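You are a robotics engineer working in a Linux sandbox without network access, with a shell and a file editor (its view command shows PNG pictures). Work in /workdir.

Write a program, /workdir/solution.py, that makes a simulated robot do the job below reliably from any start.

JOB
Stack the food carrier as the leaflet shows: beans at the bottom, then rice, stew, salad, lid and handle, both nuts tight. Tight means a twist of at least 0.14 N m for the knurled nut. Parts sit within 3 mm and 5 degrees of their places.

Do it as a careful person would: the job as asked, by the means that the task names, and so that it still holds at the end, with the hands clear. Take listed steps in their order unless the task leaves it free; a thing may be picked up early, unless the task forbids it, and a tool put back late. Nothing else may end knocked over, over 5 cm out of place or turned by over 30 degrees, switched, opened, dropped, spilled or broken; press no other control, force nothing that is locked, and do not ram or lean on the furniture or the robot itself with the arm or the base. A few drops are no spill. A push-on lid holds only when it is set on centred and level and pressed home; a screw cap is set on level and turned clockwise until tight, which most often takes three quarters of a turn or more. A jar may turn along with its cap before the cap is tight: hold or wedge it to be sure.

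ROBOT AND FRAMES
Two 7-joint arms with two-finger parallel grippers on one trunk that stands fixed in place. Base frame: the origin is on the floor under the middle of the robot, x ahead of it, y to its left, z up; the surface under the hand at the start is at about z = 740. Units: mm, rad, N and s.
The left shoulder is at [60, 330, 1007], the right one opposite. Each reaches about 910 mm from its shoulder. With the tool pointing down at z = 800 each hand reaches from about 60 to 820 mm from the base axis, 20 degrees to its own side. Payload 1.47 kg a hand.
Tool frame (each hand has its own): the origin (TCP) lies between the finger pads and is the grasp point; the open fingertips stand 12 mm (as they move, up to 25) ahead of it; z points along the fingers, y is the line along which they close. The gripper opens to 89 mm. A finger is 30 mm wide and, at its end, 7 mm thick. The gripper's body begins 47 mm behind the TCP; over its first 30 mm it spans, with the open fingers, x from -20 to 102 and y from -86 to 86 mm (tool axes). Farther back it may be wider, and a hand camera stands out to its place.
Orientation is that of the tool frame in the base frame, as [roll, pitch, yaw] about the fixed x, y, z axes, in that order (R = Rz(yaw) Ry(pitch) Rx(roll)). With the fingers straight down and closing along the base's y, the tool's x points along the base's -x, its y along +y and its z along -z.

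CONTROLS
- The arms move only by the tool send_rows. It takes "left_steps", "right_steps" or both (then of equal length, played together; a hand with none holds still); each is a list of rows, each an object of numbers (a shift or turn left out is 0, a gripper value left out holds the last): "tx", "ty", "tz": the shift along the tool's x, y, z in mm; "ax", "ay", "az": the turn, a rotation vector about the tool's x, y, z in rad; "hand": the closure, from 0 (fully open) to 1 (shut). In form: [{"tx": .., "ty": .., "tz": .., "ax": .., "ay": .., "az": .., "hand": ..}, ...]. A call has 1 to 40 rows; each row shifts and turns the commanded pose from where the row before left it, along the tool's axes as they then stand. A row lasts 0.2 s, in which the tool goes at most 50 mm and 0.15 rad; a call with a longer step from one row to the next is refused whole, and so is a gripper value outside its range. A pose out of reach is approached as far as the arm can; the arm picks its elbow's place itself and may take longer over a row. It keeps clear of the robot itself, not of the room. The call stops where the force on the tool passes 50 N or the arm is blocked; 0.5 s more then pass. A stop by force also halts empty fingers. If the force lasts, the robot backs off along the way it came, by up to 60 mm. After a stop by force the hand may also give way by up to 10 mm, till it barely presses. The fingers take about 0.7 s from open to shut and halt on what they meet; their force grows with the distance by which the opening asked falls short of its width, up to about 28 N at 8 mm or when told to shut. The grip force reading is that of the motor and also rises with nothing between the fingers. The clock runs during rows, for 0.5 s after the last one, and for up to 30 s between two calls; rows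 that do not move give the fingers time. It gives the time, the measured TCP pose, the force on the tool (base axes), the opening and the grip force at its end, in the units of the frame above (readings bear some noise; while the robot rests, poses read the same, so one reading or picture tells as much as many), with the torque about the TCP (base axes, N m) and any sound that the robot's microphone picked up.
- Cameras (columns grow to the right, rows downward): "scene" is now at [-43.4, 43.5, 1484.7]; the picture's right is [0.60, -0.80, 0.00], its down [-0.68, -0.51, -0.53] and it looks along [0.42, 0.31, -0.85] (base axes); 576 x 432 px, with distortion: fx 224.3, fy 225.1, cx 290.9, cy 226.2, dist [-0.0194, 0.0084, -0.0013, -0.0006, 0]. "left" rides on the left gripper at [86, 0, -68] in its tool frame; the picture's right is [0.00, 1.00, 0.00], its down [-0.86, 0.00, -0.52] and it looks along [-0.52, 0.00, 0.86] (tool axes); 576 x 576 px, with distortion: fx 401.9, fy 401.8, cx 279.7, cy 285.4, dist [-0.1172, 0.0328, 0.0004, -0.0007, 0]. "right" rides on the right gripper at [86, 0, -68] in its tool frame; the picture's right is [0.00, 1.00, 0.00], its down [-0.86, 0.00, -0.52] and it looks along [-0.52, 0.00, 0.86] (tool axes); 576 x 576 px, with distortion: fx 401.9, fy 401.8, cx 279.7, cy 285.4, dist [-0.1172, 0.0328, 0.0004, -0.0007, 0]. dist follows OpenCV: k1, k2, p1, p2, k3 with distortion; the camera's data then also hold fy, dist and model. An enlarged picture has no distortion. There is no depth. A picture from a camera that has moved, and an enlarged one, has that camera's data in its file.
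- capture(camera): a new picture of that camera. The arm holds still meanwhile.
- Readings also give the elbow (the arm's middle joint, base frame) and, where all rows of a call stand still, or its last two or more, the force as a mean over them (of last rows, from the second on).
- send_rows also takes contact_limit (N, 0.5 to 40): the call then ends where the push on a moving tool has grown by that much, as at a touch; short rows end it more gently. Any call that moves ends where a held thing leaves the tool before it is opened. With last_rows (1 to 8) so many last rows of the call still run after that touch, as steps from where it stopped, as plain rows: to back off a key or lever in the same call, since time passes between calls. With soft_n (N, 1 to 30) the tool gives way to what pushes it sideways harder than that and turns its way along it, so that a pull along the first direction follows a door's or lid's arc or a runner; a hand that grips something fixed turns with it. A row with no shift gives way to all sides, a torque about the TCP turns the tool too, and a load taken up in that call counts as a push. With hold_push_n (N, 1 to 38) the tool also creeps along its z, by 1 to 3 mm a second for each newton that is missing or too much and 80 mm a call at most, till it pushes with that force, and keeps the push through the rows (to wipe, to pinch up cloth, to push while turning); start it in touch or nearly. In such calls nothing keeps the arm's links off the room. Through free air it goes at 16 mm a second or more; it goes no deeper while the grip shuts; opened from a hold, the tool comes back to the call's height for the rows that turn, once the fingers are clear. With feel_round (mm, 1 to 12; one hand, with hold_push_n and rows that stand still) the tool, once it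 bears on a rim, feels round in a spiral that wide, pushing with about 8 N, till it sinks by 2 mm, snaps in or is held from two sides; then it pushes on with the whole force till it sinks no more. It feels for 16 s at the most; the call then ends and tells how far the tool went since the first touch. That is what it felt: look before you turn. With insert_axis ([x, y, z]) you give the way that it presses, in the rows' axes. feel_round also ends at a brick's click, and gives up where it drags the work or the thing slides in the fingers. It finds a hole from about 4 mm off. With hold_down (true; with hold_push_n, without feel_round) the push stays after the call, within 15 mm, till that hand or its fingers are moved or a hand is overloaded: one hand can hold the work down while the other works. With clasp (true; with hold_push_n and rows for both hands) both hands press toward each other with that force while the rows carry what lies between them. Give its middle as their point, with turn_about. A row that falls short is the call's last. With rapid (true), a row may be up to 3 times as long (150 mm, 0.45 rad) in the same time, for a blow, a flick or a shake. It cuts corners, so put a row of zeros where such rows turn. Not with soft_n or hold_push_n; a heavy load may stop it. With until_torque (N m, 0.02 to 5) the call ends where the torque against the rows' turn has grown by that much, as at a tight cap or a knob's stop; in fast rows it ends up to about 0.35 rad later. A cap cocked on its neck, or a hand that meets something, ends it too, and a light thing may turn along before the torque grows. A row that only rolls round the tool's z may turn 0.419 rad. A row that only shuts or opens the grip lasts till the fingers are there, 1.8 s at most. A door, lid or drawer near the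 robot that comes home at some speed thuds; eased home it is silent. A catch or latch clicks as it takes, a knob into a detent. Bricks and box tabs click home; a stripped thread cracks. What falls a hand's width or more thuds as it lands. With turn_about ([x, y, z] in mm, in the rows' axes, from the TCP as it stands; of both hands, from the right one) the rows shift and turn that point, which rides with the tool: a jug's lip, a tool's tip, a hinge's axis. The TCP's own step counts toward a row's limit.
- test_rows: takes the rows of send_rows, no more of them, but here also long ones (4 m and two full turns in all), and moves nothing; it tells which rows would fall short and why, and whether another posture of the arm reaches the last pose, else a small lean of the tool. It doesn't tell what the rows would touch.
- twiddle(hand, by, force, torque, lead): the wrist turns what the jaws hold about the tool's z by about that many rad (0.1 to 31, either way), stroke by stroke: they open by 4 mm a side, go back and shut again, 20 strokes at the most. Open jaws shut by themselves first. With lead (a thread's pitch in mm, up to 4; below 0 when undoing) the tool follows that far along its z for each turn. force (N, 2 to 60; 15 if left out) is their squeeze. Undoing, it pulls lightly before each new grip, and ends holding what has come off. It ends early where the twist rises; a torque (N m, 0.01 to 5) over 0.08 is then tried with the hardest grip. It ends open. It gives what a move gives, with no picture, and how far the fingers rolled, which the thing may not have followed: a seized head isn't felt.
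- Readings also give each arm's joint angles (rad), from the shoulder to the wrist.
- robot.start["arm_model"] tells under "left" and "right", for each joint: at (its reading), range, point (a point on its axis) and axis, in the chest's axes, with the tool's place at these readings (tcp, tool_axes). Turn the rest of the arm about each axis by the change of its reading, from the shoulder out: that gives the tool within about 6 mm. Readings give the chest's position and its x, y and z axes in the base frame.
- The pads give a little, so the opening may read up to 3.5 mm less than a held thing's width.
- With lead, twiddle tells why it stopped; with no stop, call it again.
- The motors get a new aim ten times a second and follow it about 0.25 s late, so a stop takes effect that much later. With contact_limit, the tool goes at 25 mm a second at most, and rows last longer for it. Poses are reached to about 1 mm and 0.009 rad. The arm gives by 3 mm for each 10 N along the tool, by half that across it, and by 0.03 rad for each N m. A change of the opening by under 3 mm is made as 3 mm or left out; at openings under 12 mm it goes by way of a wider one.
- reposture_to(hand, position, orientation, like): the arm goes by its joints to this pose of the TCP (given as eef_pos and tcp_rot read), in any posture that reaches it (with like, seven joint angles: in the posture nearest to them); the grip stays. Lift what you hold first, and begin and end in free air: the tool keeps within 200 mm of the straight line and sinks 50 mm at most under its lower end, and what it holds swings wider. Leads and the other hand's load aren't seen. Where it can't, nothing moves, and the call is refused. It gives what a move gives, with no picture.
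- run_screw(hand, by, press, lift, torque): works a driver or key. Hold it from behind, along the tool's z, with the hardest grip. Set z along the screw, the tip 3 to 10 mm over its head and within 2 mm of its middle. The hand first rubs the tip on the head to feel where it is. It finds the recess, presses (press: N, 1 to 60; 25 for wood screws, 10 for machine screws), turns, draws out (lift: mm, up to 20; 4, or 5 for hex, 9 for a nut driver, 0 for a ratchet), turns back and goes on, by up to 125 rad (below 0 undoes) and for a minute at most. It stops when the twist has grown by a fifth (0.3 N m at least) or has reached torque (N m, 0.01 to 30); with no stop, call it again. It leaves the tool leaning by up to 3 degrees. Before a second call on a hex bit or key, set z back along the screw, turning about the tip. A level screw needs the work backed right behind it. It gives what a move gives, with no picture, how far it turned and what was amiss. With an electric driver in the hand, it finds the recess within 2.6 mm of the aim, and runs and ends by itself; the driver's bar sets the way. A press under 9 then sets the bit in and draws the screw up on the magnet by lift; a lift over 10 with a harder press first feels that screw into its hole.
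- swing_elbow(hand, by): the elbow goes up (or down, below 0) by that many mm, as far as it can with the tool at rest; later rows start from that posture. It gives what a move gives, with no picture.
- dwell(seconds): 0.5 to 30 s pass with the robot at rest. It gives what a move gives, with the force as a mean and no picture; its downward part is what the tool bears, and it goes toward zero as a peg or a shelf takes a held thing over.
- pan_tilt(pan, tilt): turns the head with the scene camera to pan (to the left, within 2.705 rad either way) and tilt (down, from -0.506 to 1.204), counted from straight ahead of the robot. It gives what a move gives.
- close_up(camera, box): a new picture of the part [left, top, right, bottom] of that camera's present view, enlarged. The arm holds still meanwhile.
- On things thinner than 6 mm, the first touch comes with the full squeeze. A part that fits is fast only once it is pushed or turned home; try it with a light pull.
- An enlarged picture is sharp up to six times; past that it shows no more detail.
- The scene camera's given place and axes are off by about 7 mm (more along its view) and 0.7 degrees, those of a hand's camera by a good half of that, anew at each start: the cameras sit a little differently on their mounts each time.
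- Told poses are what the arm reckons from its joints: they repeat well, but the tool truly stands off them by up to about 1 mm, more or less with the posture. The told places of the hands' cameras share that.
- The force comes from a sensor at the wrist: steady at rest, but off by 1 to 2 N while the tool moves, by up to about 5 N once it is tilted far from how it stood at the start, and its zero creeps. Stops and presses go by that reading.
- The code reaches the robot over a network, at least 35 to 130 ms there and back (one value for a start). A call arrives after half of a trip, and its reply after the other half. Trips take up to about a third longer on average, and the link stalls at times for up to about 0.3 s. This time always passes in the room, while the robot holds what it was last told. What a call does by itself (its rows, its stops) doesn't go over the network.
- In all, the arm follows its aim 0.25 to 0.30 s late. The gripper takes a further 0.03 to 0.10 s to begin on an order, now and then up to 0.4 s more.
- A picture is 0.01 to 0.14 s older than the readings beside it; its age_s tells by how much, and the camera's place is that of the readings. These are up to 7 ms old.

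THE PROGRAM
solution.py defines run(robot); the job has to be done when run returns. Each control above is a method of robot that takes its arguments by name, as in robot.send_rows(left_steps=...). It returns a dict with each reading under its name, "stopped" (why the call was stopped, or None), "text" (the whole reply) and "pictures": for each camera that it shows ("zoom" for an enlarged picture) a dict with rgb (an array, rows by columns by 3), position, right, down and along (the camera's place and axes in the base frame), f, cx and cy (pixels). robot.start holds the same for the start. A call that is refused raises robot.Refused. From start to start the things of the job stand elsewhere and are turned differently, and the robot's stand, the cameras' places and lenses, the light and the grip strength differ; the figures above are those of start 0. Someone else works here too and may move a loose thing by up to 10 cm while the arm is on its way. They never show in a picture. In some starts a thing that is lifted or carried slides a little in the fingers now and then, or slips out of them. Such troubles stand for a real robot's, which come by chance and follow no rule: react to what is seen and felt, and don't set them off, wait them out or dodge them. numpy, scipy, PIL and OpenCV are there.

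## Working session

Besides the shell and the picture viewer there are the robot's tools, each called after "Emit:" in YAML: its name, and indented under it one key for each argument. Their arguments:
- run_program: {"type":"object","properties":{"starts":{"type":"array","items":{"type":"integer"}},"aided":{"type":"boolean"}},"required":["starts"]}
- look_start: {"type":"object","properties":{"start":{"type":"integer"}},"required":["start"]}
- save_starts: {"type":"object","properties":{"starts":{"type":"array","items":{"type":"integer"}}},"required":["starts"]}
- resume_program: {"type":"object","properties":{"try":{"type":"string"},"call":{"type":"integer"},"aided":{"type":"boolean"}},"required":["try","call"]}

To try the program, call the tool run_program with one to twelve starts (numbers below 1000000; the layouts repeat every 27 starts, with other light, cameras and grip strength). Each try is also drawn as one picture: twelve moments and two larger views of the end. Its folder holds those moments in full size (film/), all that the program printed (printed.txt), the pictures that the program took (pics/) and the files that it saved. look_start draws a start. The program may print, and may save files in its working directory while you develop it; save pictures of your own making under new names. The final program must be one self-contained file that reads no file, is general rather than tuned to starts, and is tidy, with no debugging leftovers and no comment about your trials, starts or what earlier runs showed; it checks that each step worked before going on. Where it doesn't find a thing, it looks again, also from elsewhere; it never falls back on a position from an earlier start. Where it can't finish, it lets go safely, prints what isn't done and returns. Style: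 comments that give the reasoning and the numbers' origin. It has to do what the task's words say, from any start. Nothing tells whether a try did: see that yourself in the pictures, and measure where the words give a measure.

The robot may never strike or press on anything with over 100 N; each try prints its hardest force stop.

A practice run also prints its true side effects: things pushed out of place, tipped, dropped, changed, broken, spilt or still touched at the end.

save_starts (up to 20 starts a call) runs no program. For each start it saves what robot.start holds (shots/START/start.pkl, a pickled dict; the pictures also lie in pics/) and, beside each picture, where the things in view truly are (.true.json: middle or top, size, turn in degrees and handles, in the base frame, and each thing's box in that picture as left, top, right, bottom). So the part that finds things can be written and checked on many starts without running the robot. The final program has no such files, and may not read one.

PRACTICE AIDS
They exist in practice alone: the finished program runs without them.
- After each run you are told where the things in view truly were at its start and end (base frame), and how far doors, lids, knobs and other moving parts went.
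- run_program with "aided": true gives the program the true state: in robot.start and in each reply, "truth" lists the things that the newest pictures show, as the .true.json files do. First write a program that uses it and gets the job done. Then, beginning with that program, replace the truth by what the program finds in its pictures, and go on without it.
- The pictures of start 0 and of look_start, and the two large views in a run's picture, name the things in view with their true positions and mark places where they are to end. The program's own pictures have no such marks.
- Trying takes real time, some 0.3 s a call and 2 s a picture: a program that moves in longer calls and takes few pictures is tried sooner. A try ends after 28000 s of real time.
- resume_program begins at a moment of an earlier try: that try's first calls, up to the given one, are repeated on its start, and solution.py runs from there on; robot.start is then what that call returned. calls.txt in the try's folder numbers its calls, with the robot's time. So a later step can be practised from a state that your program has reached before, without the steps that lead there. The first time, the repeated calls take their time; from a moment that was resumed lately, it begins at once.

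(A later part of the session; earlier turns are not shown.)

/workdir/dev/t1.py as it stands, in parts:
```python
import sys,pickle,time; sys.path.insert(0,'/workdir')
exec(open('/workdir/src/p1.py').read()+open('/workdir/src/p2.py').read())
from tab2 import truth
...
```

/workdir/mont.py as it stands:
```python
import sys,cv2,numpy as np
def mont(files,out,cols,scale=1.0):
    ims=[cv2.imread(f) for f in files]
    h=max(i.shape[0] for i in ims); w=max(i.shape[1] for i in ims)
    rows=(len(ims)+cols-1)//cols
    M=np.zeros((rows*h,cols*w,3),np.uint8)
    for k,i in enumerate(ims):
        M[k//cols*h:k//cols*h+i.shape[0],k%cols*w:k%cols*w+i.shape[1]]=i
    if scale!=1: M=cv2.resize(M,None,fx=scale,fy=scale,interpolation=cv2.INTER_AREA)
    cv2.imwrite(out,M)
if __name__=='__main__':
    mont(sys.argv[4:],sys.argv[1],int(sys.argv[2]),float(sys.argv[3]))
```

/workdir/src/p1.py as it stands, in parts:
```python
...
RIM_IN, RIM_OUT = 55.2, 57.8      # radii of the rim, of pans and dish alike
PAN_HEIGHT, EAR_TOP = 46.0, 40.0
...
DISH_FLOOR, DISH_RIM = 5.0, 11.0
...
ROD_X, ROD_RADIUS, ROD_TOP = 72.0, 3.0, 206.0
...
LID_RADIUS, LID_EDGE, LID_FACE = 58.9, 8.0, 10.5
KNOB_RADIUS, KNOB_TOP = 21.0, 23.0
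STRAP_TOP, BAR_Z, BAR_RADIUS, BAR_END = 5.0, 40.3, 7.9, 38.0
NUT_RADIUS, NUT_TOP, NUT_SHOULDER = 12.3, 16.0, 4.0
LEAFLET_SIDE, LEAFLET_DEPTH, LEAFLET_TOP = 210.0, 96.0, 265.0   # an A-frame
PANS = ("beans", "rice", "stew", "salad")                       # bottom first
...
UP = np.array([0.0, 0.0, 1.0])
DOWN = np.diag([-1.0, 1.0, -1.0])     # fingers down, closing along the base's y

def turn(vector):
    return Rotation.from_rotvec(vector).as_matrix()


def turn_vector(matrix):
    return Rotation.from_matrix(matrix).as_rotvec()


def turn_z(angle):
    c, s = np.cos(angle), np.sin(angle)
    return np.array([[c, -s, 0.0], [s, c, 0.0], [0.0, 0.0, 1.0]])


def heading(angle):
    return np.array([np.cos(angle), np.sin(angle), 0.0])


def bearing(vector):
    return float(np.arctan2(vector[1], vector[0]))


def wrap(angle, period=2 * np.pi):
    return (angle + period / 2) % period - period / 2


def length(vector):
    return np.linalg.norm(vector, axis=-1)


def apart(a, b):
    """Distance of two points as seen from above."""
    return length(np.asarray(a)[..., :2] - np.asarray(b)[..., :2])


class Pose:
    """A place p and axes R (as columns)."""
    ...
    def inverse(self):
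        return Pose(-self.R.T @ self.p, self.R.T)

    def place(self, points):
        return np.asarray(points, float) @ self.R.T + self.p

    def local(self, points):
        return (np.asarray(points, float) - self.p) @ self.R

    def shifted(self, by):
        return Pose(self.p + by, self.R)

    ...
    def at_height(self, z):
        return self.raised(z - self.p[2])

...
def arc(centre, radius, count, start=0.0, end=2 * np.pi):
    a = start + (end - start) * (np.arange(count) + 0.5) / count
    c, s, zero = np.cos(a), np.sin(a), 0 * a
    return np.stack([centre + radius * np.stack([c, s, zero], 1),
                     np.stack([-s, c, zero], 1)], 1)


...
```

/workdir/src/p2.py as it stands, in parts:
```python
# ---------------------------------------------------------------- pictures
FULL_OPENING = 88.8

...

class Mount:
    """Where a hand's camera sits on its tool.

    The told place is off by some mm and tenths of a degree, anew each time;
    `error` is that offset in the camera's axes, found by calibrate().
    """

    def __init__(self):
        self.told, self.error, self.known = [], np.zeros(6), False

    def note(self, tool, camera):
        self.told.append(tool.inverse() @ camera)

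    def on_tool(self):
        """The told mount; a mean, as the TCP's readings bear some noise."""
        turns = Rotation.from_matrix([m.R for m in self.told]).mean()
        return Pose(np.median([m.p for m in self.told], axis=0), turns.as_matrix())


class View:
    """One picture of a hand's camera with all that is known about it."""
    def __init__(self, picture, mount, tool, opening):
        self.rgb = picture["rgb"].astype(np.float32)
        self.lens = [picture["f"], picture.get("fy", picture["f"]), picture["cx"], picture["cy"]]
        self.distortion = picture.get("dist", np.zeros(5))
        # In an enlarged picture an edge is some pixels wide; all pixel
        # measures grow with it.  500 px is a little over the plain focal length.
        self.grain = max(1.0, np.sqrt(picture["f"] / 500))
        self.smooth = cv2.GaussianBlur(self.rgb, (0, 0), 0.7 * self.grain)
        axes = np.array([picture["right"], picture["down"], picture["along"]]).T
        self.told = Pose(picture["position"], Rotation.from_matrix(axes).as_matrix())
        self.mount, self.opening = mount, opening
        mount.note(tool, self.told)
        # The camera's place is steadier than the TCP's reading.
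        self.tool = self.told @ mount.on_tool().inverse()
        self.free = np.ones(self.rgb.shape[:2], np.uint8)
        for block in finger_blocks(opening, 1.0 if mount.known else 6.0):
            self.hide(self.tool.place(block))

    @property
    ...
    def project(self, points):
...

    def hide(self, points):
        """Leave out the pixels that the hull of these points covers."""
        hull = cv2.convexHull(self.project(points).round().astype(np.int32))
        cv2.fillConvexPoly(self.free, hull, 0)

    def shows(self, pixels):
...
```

```bash
cd /workdir && python3 - <<'E'
import re
p=open('src/p1.py').read()
p=p.replace("DOWN = np.diag([-1.0, 1.0, -1.0])     # fingers down, closing along the base's y","DOWN = np.diag([1.0, -1.0, -1.0])     # fingers down, camera toward the base's x")
p+='''
# ---------------------------------------------------------------- solids
FULL_OPENING = 88.8


def finger_reach(opening):
    """How far the fingertips stand ahead of the TCP: they swing on an arc."""
    return float(np.interp(opening, [0, 27, 44, 62, 75, FULL_OPENING],
                           [24.7, 25.1, 24, 20.8, 17.3, 12.3]))


class Block:
    """A box between two values each of x, y and z, its upright edges rounded."""

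    def __init__(self, x, y, z, rounding=0.0):
        spans = np.array([x, y, z], float)
        self.middle, self.half = spans.mean(1), abs(spans[:, 1] - spans[:, 0]) / 2
        self.core, self.rounding = self.half[:2] - rounding, rounding

    def gap(self, points):
        """The least distance from any of the points; 0 if one is inside."""
        out = abs(points - self.middle)
        beside = length(np.maximum(out[:, :2] - self.core, 0)) - self.rounding
        return np.hypot(np.maximum(beside, 0), np.maximum(out[:, 2] - self.half[2], 0)).min()

    def skin(self, step=14.0):
        """Points on the top and on the sides, `step` apart at the most."""
        axes = [np.linspace(-h, h, int(np.ceil(2 * h / step)) + 1) for h in self.half]
        grid = np.stack(np.meshgrid(*axes), -1).reshape(-1, 3)
        grid = grid[(abs(grid[:, :2]) == self.half[:2]).any(1) | (grid[:, 2] == self.half[2])]
        core = np.clip(grid[:, :2], -self.core, self.core)
        out = grid[:, :2] - core
        grid[:, :2] = core + out * np.minimum(1, self.rounding / (length(out) + 1e-9))[:, None]
        return grid + self.middle


def cylinder(radius, z, x=0.0):
    return Block((x - radius, x + radius), (-radius, radius), z, radius)


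def strip(z):
    """The strap, or a pair of ears."""
    return Block((-85.6, 85.6), (-13.3, 13.3), z, 11)


def finger_blocks(opening, margin=0.0):
    """The fingers in the tool frame, as their camera shows them: tip, shank and linkage."""
    tip, y = finger_reach(opening), opening / 2
    return [Block((-half - margin, half + margin), (side * (y - margin), side * (y + thick + margin)),
                  (tip - end, tip - start + margin))
            for side in (1, -1)
            for half, thick, start, end in ((16, 7, 0, 17), (16, 12, 17, 42), (18, 24, 41, 55),
                                            (18, 45, 50, 72))]


def hand_blocks(opening):
    """Fingers, body, camera and wrist."""
    return finger_blocks(opening) + [Block((-40, 40), (-62, 62), (-150, -55), 20),
                                     Block((20, 103), (-17, 17), (-110, -50)),
                                     cylinder(55, (-300, -150))]


BLOCKS = {"frame": [cylinder(RIM_OUT, (0, DISH_RIM)), strip((0, 4))]
          + [cylinder(ROD_RADIUS, (0, ROD_TOP), side * ROD_X) for side in (1, -1)],
          "lid": [cylinder(LID_RADIUS, (0, LID_FACE)), cylinder(KNOB_RADIUS, (LID_FACE, KNOB_TOP))],
          "handle": [strip((0, STRAP_TOP)), Block((-BAR_END, BAR_END), (-BAR_RADIUS, BAR_RADIUS),
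                                                  (STRAP_TOP, BAR_Z + BAR_RADIUS))],
          "nut": [cylinder(NUT_RADIUS, (0, NUT_TOP))],
          **{name: [cylinder(RIM_OUT, (0, PAN_HEIGHT)), strip((EAR_TOP - 3, EAR_TOP))]
             for name in PANS}}
SKINS = {name: np.vstack([block.skin() for block in blocks]) for name, blocks in BLOCKS.items()}
SKINS["leaflet"] = np.array([[share * LEAFLET_DEPTH, y, (1 - abs(share)) * LEAFLET_TOP]
                             for share in np.linspace(-1, 1, 31)
                             for y in np.linspace(-LEAFLET_SIDE, LEAFLET_SIDE, 22)])

'''
open('src/p1.py','w').write(p)
p=open('src/p2.py').read()
a=p.index('FULL_OPENING = 88.8'); b=p.index('class Mount:')
p=p[:a]+p[b:]
p=p.replace('''        for block in finger_blocks(opening, 1.0 if mount.known else 6.0):
            self.hide(self.tool.place(block))
''','''        self.hide(self.tool, finger_blocks(opening, 1.0 if mount.known else 6.0))
''')
p=p.replace('''    def hide(self, points):
        """Leave out the pixels that the hull of these points covers."""
        hull = cv2.convexHull(self.project(points).round().astype(np.int32))
        cv2.fillConvexPoly(self.free, hull, 0)
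''','''    def hide(self, pose, blocks):
        """Leave out the pixels that a solid covers, and a seam round them."""
        for block in blocks:
            hull = cv2.convexHull(self.project(pose.place(block.skin())).round().astype(np.int32))
            cv2.fillConvexPoly(self.free, hull, 0)
            cv2.polylines(self.free, [hull], True, 0, 3)
''')
p=p.replace("        self.mount, self.opening = mount, opening\n","        self.mount = mount\n")
open('src/p2.py','w').write(p)
E
cat > src/p3.py <<'E'

# ---------------------------------------------------------------- the arm
class Trouble(Exception):
    """A step didn't work out, in a way that is worth another attempt."""


class Arm:
    """One arm, moved by poses of its tool.

    The tool's turn is told by its roll, the angle from the arm's outward
    direction to the camera's side, and by its lean away from the shoulder.
    """

    # From the arm's model: the TCP lies 247 mm ahead of the wrist and 76 mm
    # beside it, and the arm stretches to 649 mm.  A straight arm settles slowly.
    WRIST_BACK, WRIST_ASIDE, STRETCH = 247.0, 76.0, 641.0
    # The last joint turns 3.05 rad either way; the elbow's swing uses some of it.
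    ROLL = 2.6
    ROW_TURN, ROW_ROLL, ROWS = 0.14, 0.41, 40      # just under the limits of send_rows

    def __init__(self, robot, side):
        self.robot, self.side, self.mount = robot, side, Mount()
        chest = Pose(robot.start["chest position"], np.transpose(robot.start["chest axes"]))
        self.shoulder = chest.place(robot.start["arm_model"][side]["point"][0])
        self.read(robot.start)
        self.aim = self.pose          # rows are steps from the commanded pose

    def read(self, reply):
        def reading(name):
            return np.array(reply[f"{self.side}_{name}"])
        self.pose = Pose(reading("eef_pos"), Rotation.from_euler("xyz", reading("tcp_rot")).as_matrix())
        self.force, self.moment = reading("force"), reading("moment")
        self.opening = float(reading("grip_width"))
        self.last_joint = reading("joint angles")[-1] * (1 if self.side == "left" else -1)
        return reply["stopped"]

    # Geometry.
    def azimuth(self, point):
        return bearing(point - self.shoulder)

    def at(self, azimuth, radius, z):
        return self.shoulder * [1, 1, 0] + radius * heading(azimuth) + z * UP

    def posed(self, point, roll=0.0, lean=0.0):
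        azimuth = self.azimuth(point)
        return Pose(point, turn(-lean * heading(azimuth + np.pi / 2)) @ turn_z(azimuth + roll) @ DOWN)

    def attitude(self, pose):
        """The tool's roll, and the turn from straight down to its z axis."""
        axis = np.cross(-UP, pose.R[:, 2])
        swing = axis * pose.tilt / max(length(axis), 1e-9)
        return wrap(bearing(turn(-swing) @ pose.R[:, 0]) - self.azimuth(pose.p)), swing

    def slack(self, pose):
        """By how much the arm could stretch farther at this pose."""
        wrist = pose.local(self.shoulder) + [0, 0, self.WRIST_BACK]
        return self.STRETCH - np.hypot(wrist[2], length(wrist[:2]) - self.WRIST_ASIDE)

    def can_take(self, pose):
        return self.slack(pose) >= 0 and abs(self.attitude(pose)[0]) <= self.ROLL

    def drawn_in(self, pose, more=0.0):
        """The pose, brought as much nearer as the arm needs to reach it."""
        inward = -heading(self.azimuth(pose.p))
        while self.slack(pose) < 0 and apart(pose.p, self.shoulder) > 300:
            pose = pose.shifted(2 * inward)
        return pose.shifted(more * inward)

    def between(self, start, end, step):
        """A pose a row, on a straight line; the wrist rolls the way that is open to it."""
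        (roll, swing), (end_roll, end_swing) = self.attitude(start), self.attitude(end)
        if length(turn_vector(start.R.T @ self.aim.R)) < 0.1:
            # Half a turn is the same either way round; the joint tells which it is.
            roll = self.last_joint + wrap(roll - self.last_joint)
        yaw = roll + self.azimuth(start.p)
        by = end_roll + self.azimuth(end.p) - yaw
        if abs(wrap(by)) < 0.1 and abs(roll) > self.ROLL:
            by = wrap(by)
        count = int(np.ceil(max(length(end.p - start.p) / step, 1e-3,
                                np.hypot(by, length(end_swing - swing)) / self.ROW_TURN)))
        return [Pose(start.p + share * (end.p - start.p),
                     turn(swing + share * (end_swing - swing)) @ turn_z(yaw + share * by) @ DOWN)
                for share in np.arange(1, count + 1) / count]

    # Motion.
    def rows(self, poses, opening=None):
        rows = []
        for before, after in zip([self.aim] + poses, poses):
            step = before.inverse() @ after
            rows.append(dict(zip(("tx", "ty", "tz", "ax", "ay", "az"),
                                 map(float, [*step.p, *turn_vector(step.R)]))))
            if opening is not None:
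                rows[-1]["hand"] = 1 - opening / FULL_OPENING
        return rows

    def follow(self, poses, opening=None, **stops):
        """Go through the poses; True if one of the stops asked for ended the way."""
        for first in range(0, len(poses), self.ROWS):
            some = poses[first:first + self.ROWS]
            rows = {self.side + "_steps": self.rows(some, opening)}
            stopped = self.read(self.robot.send_rows(**rows, **stops))
            self.aim = self.pose if stopped else some[-1]
            if stopped and "asked" not in stopped:
                raise Trouble(stopped)
            if stopped:
                return True
        return False

    def go(self, goal, step=35.0, opening=None):
        self.run(self.between(self.aim, goal, step), opening)

    def run(self, poses, opening=None):
        """Go through free air, and make sure of arriving."""
        goal = poses[-1]
        # The arm lags by 0.3 s: a row at rest lets it arrive before a picture.
        self.follow(poses + [goal], opening)
        for _ in range(3):
            miss = goal.inverse() @ self.pose
            if length(miss.p) < 4 and length(turn_vector(miss.R)) < 0.03:
                return
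            self.rest(1.0)
            self.aim = self.pose
            self.follow(self.between(self.aim, goal, 20.0) + [goal])
        raise Trouble("the arm doesn't get to its aim")

    def feel(self, goal, step, force):
        """Go gently toward a pose; True if the tool met something."""
        return self.follow(self.between(self.aim, goal, step), contact_limit=force)

    def grip(self, opening):
        self.follow([self.aim], opening)

    def rest(self, seconds):
        self.read(self.robot.dwell(seconds=seconds))

    def look(self):
        picture = self.robot.capture(camera=self.side)["pictures"][self.side]
        view = View(picture, self.mount, self.pose, self.opening)
        # From here on count steps from where the tool is, not where it was sent.
        self.aim = view.tool
        return view

E
cat > dev/s1.py <<'E'

import pickle
def run(robot):
    np.set_printoptions(suppress=True,precision=2)
    right=Arm(robot,'right'); left=Arm(robot,'left'); out=[]
    right.go(right.posed(right.at(0.1,280,1100),right.attitude(right.aim)[0]),step=45)
    print('right',right.pose.p,right.last_joint,right.attitude(right.pose)[0])
    truth={}
    def shot(name):
        o=robot.capture(camera='left')
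        for t in o['truth']: truth[(t['name'],tuple(t['centre']))]=t
        out.append(dict(name=name,pic=o['pictures']['left'],p=left.pose.p,R=left.pose.R,opening=left.opening))
        View(o['pictures']['left'],left.mount,left.pose,left.opening)
        print(name,left.pose.p,'roll',round(left.attitude(left.pose)[0],2),'J7',left.last_joint,'slack',round(left.slack(left.pose)))
    left.go(left.aim.at_height(1120),opening=0)
    for az in (0.75,0.15,-0.45):
        left.go(left.posed(left.at(az,600,1120),0,.54),step=45); shot('s')
    f=[t for t in truth.values() if 'frame' in t['name']][0]
    c=np.array([*f['centre'][:2],1010.])-30*heading(left.azimuth(np.array(f['centre'])))
    left.go(left.posed(c+[0,0,40],-2,0))
    for roll in (-2,0,2):
        left.go(left.posed(c,roll,0)); shot('r')
    pickle.dump(dict(shots=out,truth=list(truth.values()),shoulder=left.shoulder),open('survey.pkl','wb'))
E
cat src/p1.py src/p2.py src/p3.py dev/s1.py > solution.py; python3 -c "import solution"
```

```text
(no output)
```

Emit:
run_program:
  starts: [0,12,24]
  aided: true

```text
start 0: the program ran to its end; ended at 27 s after 15 calls; force stops 0; side effects: none; picture: runs/009_start0/film.png
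truly, at the start (base frame, mm): carrier frame middle [669.0, 446.0, 843.0], turned -78.0 degrees; black bean pan middle [467.0, 199.0, 763.0], turned 95.0 degrees; white rice pan middle [668.0, 672.0, 763.0], turned -77.0 degrees; red stew pan middle [485.0, 685.0, 763.0], turned -89.0 degrees; green salad pan middle [657.0, 195.0, 763.0], turned -102.0 degrees; carrying handle middle [520.0, 471.0, 764.0], turned 98.0 degrees; knurled nut middle [566.0, 64.0, 748.0], turned -106.0 degrees; knurled nut middle [640.0, 27.0, 748.0], turned -41.0 degrees; food carrier leaflet middle [858.0, 430.0, 873.0], turned -90.0 degrees
truly, at the end (base frame, mm): carrier frame middle [669.0, 446.0, 843.0], turned -78.0 degrees; black bean pan middle [467.0, 199.0, 763.0], turned 95.0 degrees; white rice pan middle [668.0, 672.0, 763.0], turned -77.0 degrees; red stew pan middle [485.0, 685.0, 763.0], turned -89.0 degrees; green salad pan middle [657.0, 195.0, 763.0], turned -102.0 degrees; carrying handle middle [520.0, 471.0, 764.0], turned 98.0 degrees; knurled nut middle [566.0, 64.0, 748.0], turned -106.0 degrees; knurled nut middle [640.0, 27.0, 748.0], turned -41.0 degrees; food carrier leaflet middle [858.0, 430.0, 873.0], turned -90.0 degrees; washing-up liquid middle [1050.0, 420.0, 1012.0], turned 90.0 degrees
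right [ 338.5 -302.6 1099.8] 2.124 2.2932527757162813
s [ 499.2  739.5 1120.3] roll 0.0 J7 0.012 slack 142
s [ 653.2  420.  1119.9] roll 0.0 J7 0.019 slack 143
s [ 601.6   69.4 1119.6] roll -0.0 J7 0.019 slack 142
r [ 639.2  441.3 1010.8] roll -2.0 J7 -1.806 slack 68
r [ 639.9  440.6 1009.8] roll 0.0 J7 0.106 slack 70
r [ 639.8  441.3 1010.3] roll 2.0 J7 2.033 slack 69

start 12: the program ran to its end; ended at 28 s after 15 calls; force stops 0; side effects: none; picture: runs/009_start12/film.png
truly, at the start (base frame, mm): carrier frame middle [710.0, 313.0, 843.0], turned 110.0 degrees; black bean pan middle [535.0, 132.0, 763.0], turned -97.0 degrees; white rice pan middle [714.0, 542.0, 763.0], turned -77.0 degrees; red stew pan middle [543.0, 621.0, 763.0], turned -86.0 degrees; green salad pan middle [694.0, 109.0, 763.0], turned -92.0 degrees; carrier lid middle [730.0, 743.0, 751.0], turned 24.0 degrees; carrying handle middle [550.0, 369.0, 764.0], turned -117.0 degrees; knurled nut middle [682.0, -14.0, 748.0], turned 66.0 degrees; knurled nut middle [763.0, -52.0, 748.0], turned 43.0 degrees
truly, at the end (base frame, mm): carrier frame middle [710.0, 313.0, 843.0], turned 110.0 degrees; black bean pan middle [535.0, 132.0, 763.0], turned -97.0 degrees; white rice pan middle [714.0, 542.0, 763.0], turned -77.0 degrees; red stew pan middle [543.0, 621.0, 763.0], turned -86.0 degrees; green salad pan middle [694.0, 109.0, 763.0], turned -92.0 degrees; carrier lid middle [730.0, 743.0, 751.0], turned 24.0 degrees; carrying handle middle [550.0, 369.0, 764.0], turned -117.0 degrees; knurled nut middle [682.0, -14.0, 748.0], turned 66.0 degrees; knurled nut middle [763.0, -52.0, 748.0], turned 43.0 degrees; food carrier leaflet middle [908.0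, 330.0, 873.0], turned -90.0 degrees; washing-up liquid middle [1100.0, 320.0, 1012.0], turned 90.0 degrees
right [ 338.2 -302.5 1100.4] 2.372 2.446148881604704
s [ 498.6  738.8 1119.9] roll 0.0 J7 0.335 slack 144
s [ 653.1  419.9 1120.3] roll 0.01 J7 0.243 slack 143
s [ 600.4   67.8 1120. ] roll -0.0 J7 -0.103 slack 141
r [ 680.7  314.6 1009.6] roll -2.0 J7 -2.231 slack 42
r [ 680.4  314.7 1009.6] roll 0.0 J7 -0.344 slack 41
r [ 680.7  314.4 1009.9] roll 2.0 J7 1.569 slack 41

start 24: the program ran to its end; ended at 28 s after 15 calls; force stops 0; side effects: none; picture: runs/009_start24/film.png
truly, at the start (base frame, mm): carrier frame middle [701.0, 392.0, 843.0], turned -81.0 degrees; black bean pan middle [540.0, 26.0, 763.0], turned -115.0 degrees; white rice pan middle [720.0, 624.0, 763.0], turned -90.0 degrees; red stew pan middle [538.0, 635.0, 763.0], turned -122.0 degrees; green salad pan middle [728.0, 157.0, 763.0], turned -95.0 degrees; carrier lid middle [766.0, 840.0, 751.0], turned 110.0 degrees; carrying handle middle [557.0, 367.0, 764.0], turned -122.0 degrees; knurled nut middle [737.0, 37.0, 748.0], turned -95.0 degrees; knurled nut middle [696.0, -68.0, 748.0], turned -131.0 degrees
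truly, at the end (base frame, mm): carrier frame middle [701.0, 392.0, 843.0], turned -81.0 degrees; black bean pan middle [540.0, 26.0, 763.0], turned -115.0 degrees; white rice pan middle [720.0, 624.0, 763.0], turned -90.0 degrees; red stew pan middle [538.0, 635.0, 763.0], turned -122.0 degrees; green salad pan middle [728.0, 157.0, 763.0], turned -95.0 degrees; carrying handle middle [557.0, 367.0, 764.0], turned -122.0 degrees; knurled nut middle [737.0, 37.0, 748.0], turned -95.0 degrees; knurled nut middle [696.0, -68.0, 748.0], turned -131.0 degrees; food carrier leaflet middle [908.0, 380.0, 873.0], turned -90.0 degrees; washing-up liquid middle [1100.0, 370.0, 1012.0], turned 90.0 degrees
right [ 338.6 -302.5 1099.8] 2.299 2.4002186119053697
s [ 499.4  738.9 1120. ] roll 0.0 J7 0.005 slack 142
s [ 653.2  420.4 1119.7] roll 0.0 J7 0.01 slack 144
s [ 600.3   69.6 1119.6] roll -0.0 J7 0.007 slack 143
r [ 671.6  389.5 1010.5] roll -2.0 J7 -1.876 slack 47
r [ 671.1  389.7 1010.7] roll 0.0 J7 0.031 slack 47
r [ 671.6  389.5 1010.3] roll 2.0 J7 1.96 slack 48
```

```bash
cd /workdir; ls -lat runs | head
```

```text
total 44
drwxr-xr-x  4 agent agent 4096 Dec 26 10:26 009_start12
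drwxr-xr-x  4 agent agent 4096 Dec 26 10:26 009_start0
drwxr-xr-x  4 agent agent 4096 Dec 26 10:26 009_start24
drwxr-xr-x 11 agent agent 4096 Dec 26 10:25 .
drwxr-xr-x  8 agent agent 4096 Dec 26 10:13 ..
drwxr-xr-x  4 agent agent 4096 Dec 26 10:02 008_start1
drwxr-xr-x  4 agent agent 4096 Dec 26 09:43 007_start1
drwxr-xr-x  4 agent agent 4096 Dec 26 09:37 006_start1
drwxr-xr-x  4 agent agent 4096 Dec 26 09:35 005_start1
```

```bash
cd /workdir; ls -la --time-style=full-iso runs/009_start*/ runs/009_start0/pics | cut -c24-120; cat runs/009_start0/calls.txt | cut -c1-150; python3 mont.py pics/m.png 3 1.0 $(ls runs/009_start24/pics/*left.png | tail -6)
```

```text
nt    4096 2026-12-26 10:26:09.608006356 +0000 .
nt    4096 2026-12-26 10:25:19.192004230 +0000 ..
nt     275 1970-01-01 00:00:00.000000000 +0000 calls.txt
nt    4096 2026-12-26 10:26:09.600006356 +0000 film
nt 1029312 1970-01-01 00:00:00.000000000 +0000 film.png
nt    4096 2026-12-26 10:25:59.972027823 +0000 pics
nt     372 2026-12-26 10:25:59.988005950 +0000 printed.txt
nt   41813 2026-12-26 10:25:19.195808558 +0000 solution.py
nt 5977814 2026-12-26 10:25:59.991278107 +0000 survey.pkl



t   4096 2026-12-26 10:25:59.972027823 +0000 .
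t   4096 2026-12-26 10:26:09.608006356 +0000 ..
t    271 1970-01-01 00:00:00.000000000 +0000 000_left.json
t 382951 1970-01-01 00:00:00.000000000 +0000 000_left.png
t    269 1970-01-01 00:00:00.000000000 +0000 000_right.json
t 470316 1970-01-01 00:00:00.000000000 +0000 000_right.png
t    275 1970-01-01 00:00:00.000000000 +0000 000_scene.json
t 409725 1970-01-01 00:00:00.000000000 +0000 000_scene.png
t    276 1970-01-01 00:00:00.000000000 +0000 005_left.json
t 369696 1970-01-01 00:00:00.000000000 +0000 005_left.png
t    274 1970-01-01 00:00:00.000000000 +0000 007_left.json
t 411522 1970-01-01 00:00:00.000000000 +0000 007_left.png
t    273 1970-01-01 00:00:00.000000000 +0000 010_left.json
t 358658 1970-01-01 00:00:00.000000000 +0000 010_left.png
t    272 1970-01-01 00:00:00.000000000 +0000 013_left.json
t 398758 1970-01-01 00:00:00.000000000 +0000 013_left.png
t    277 1970-01-01 00:00:00.000000000 +0000 016_left.json
t 389694 1970-01-01 00:00:00.000000000 +0000 016_left.png
t    275 1970-01-01 00:00:00.000000000 +0000 018_left.json
t 397262 1970-01-01 00:00:00.000000000 +0000 018_left.png



nt    4096 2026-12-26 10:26:12.416006474 +0000 .
nt    4096 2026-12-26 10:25:19.192004230 +0000 ..
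nt     277 1970-01-01 00:00:00.000000000 +0000 calls.txt
nt    4096 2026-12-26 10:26:12.408006474 +0000 film
nt 1023123 1970-01-01 00:00:00.000000000 +0000 film.png
nt    4096 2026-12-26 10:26:02.483726050 +0000 pics
nt     374 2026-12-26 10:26:02.500006056 +0000 printed.txt
nt   41813 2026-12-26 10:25:17.911710330 +0000 solution.py
nt 5977776 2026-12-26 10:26:02.504006056 +0000 survey.pkl



nt    4096 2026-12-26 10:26:08.232006298 +0000 .
nt    4096 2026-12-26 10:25:19.192004230 +0000 ..
nt     275 1970-01-01 00:00:00.000000000 +0000 calls.txt
nt    4096 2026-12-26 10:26:08.224006298 +0000 film
nt  932982 1970-01-01 00:00:00.000000000 +0000 film.png
nt    4096 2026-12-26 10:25:58.560299374 +0000 pics
nt     370 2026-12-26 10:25:58.576005891 +0000 printed.txt
nt   41813 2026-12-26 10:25:14.935462911 +0000 solution.py
nt 5977776 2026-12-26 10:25:58.580005891 +0000 survey.pkl
1 2.6 s send_rows
2 4.0 s send_rows
3 8.5 s send_rows
4 8.6 s capture
5 11.1 s send_rows
6 11.2 s capture
7 13.9 s send_rows
8 14.0 s capture
9 17.1 s send_rows
10 18.3 s send_rows
11 18.5 s capture
12 22.3 s send_rows
13 22.5 s capture
14 26.4 s send_rows
15 26.5 s capture
```

View /workdir/pics/m.png

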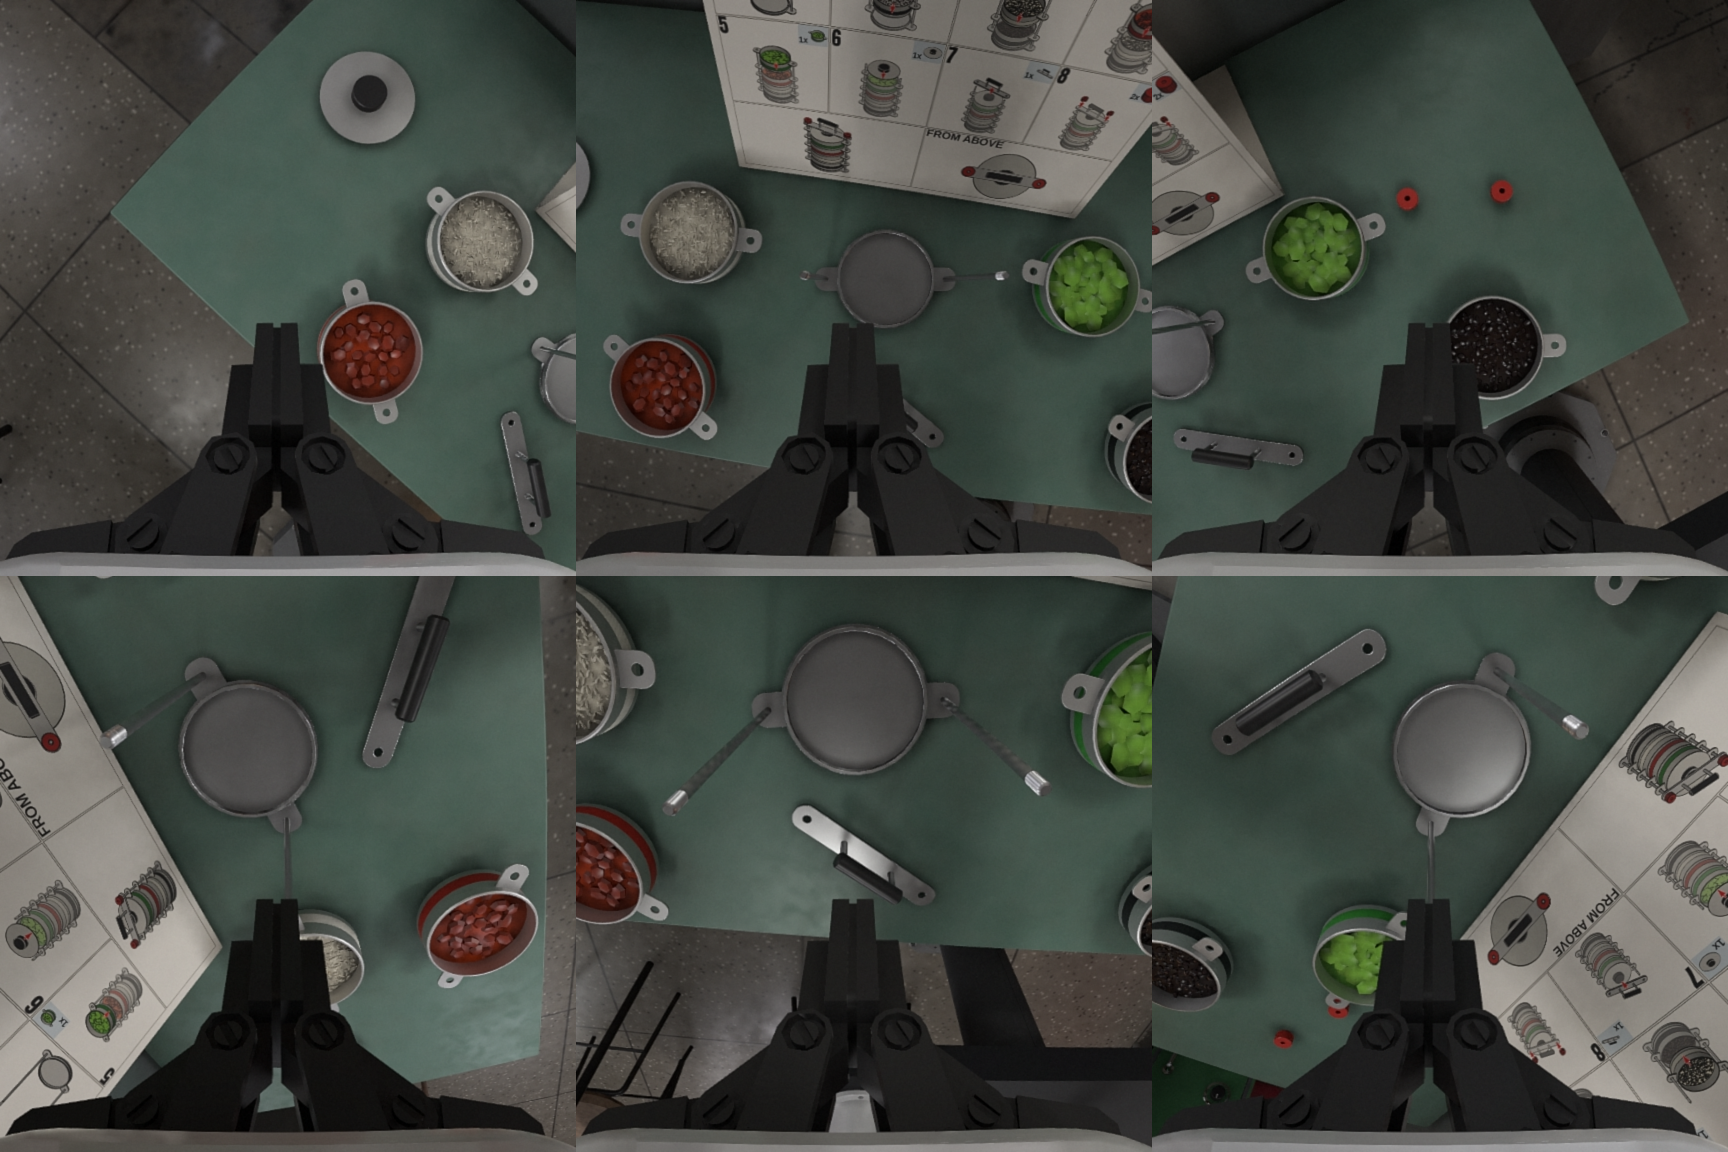

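```bash
cd /workdir; sed -i 's/left.go(left.aim.at_height(1120),opening=0)/left.go(left.aim.at_height(1120))/; s/left.at(az,600,1120)/left.at(az,580,1120)/; s/left.go(left.posed(c+\[0,0,40\],-2,0))/left.go(left.posed(c+[0,0,60],-2,0))/' dev/s1.py; cat src/p1.py src/p2.py src/p3.py dev/s1.py > solution.py
```

```text
(no output)
```

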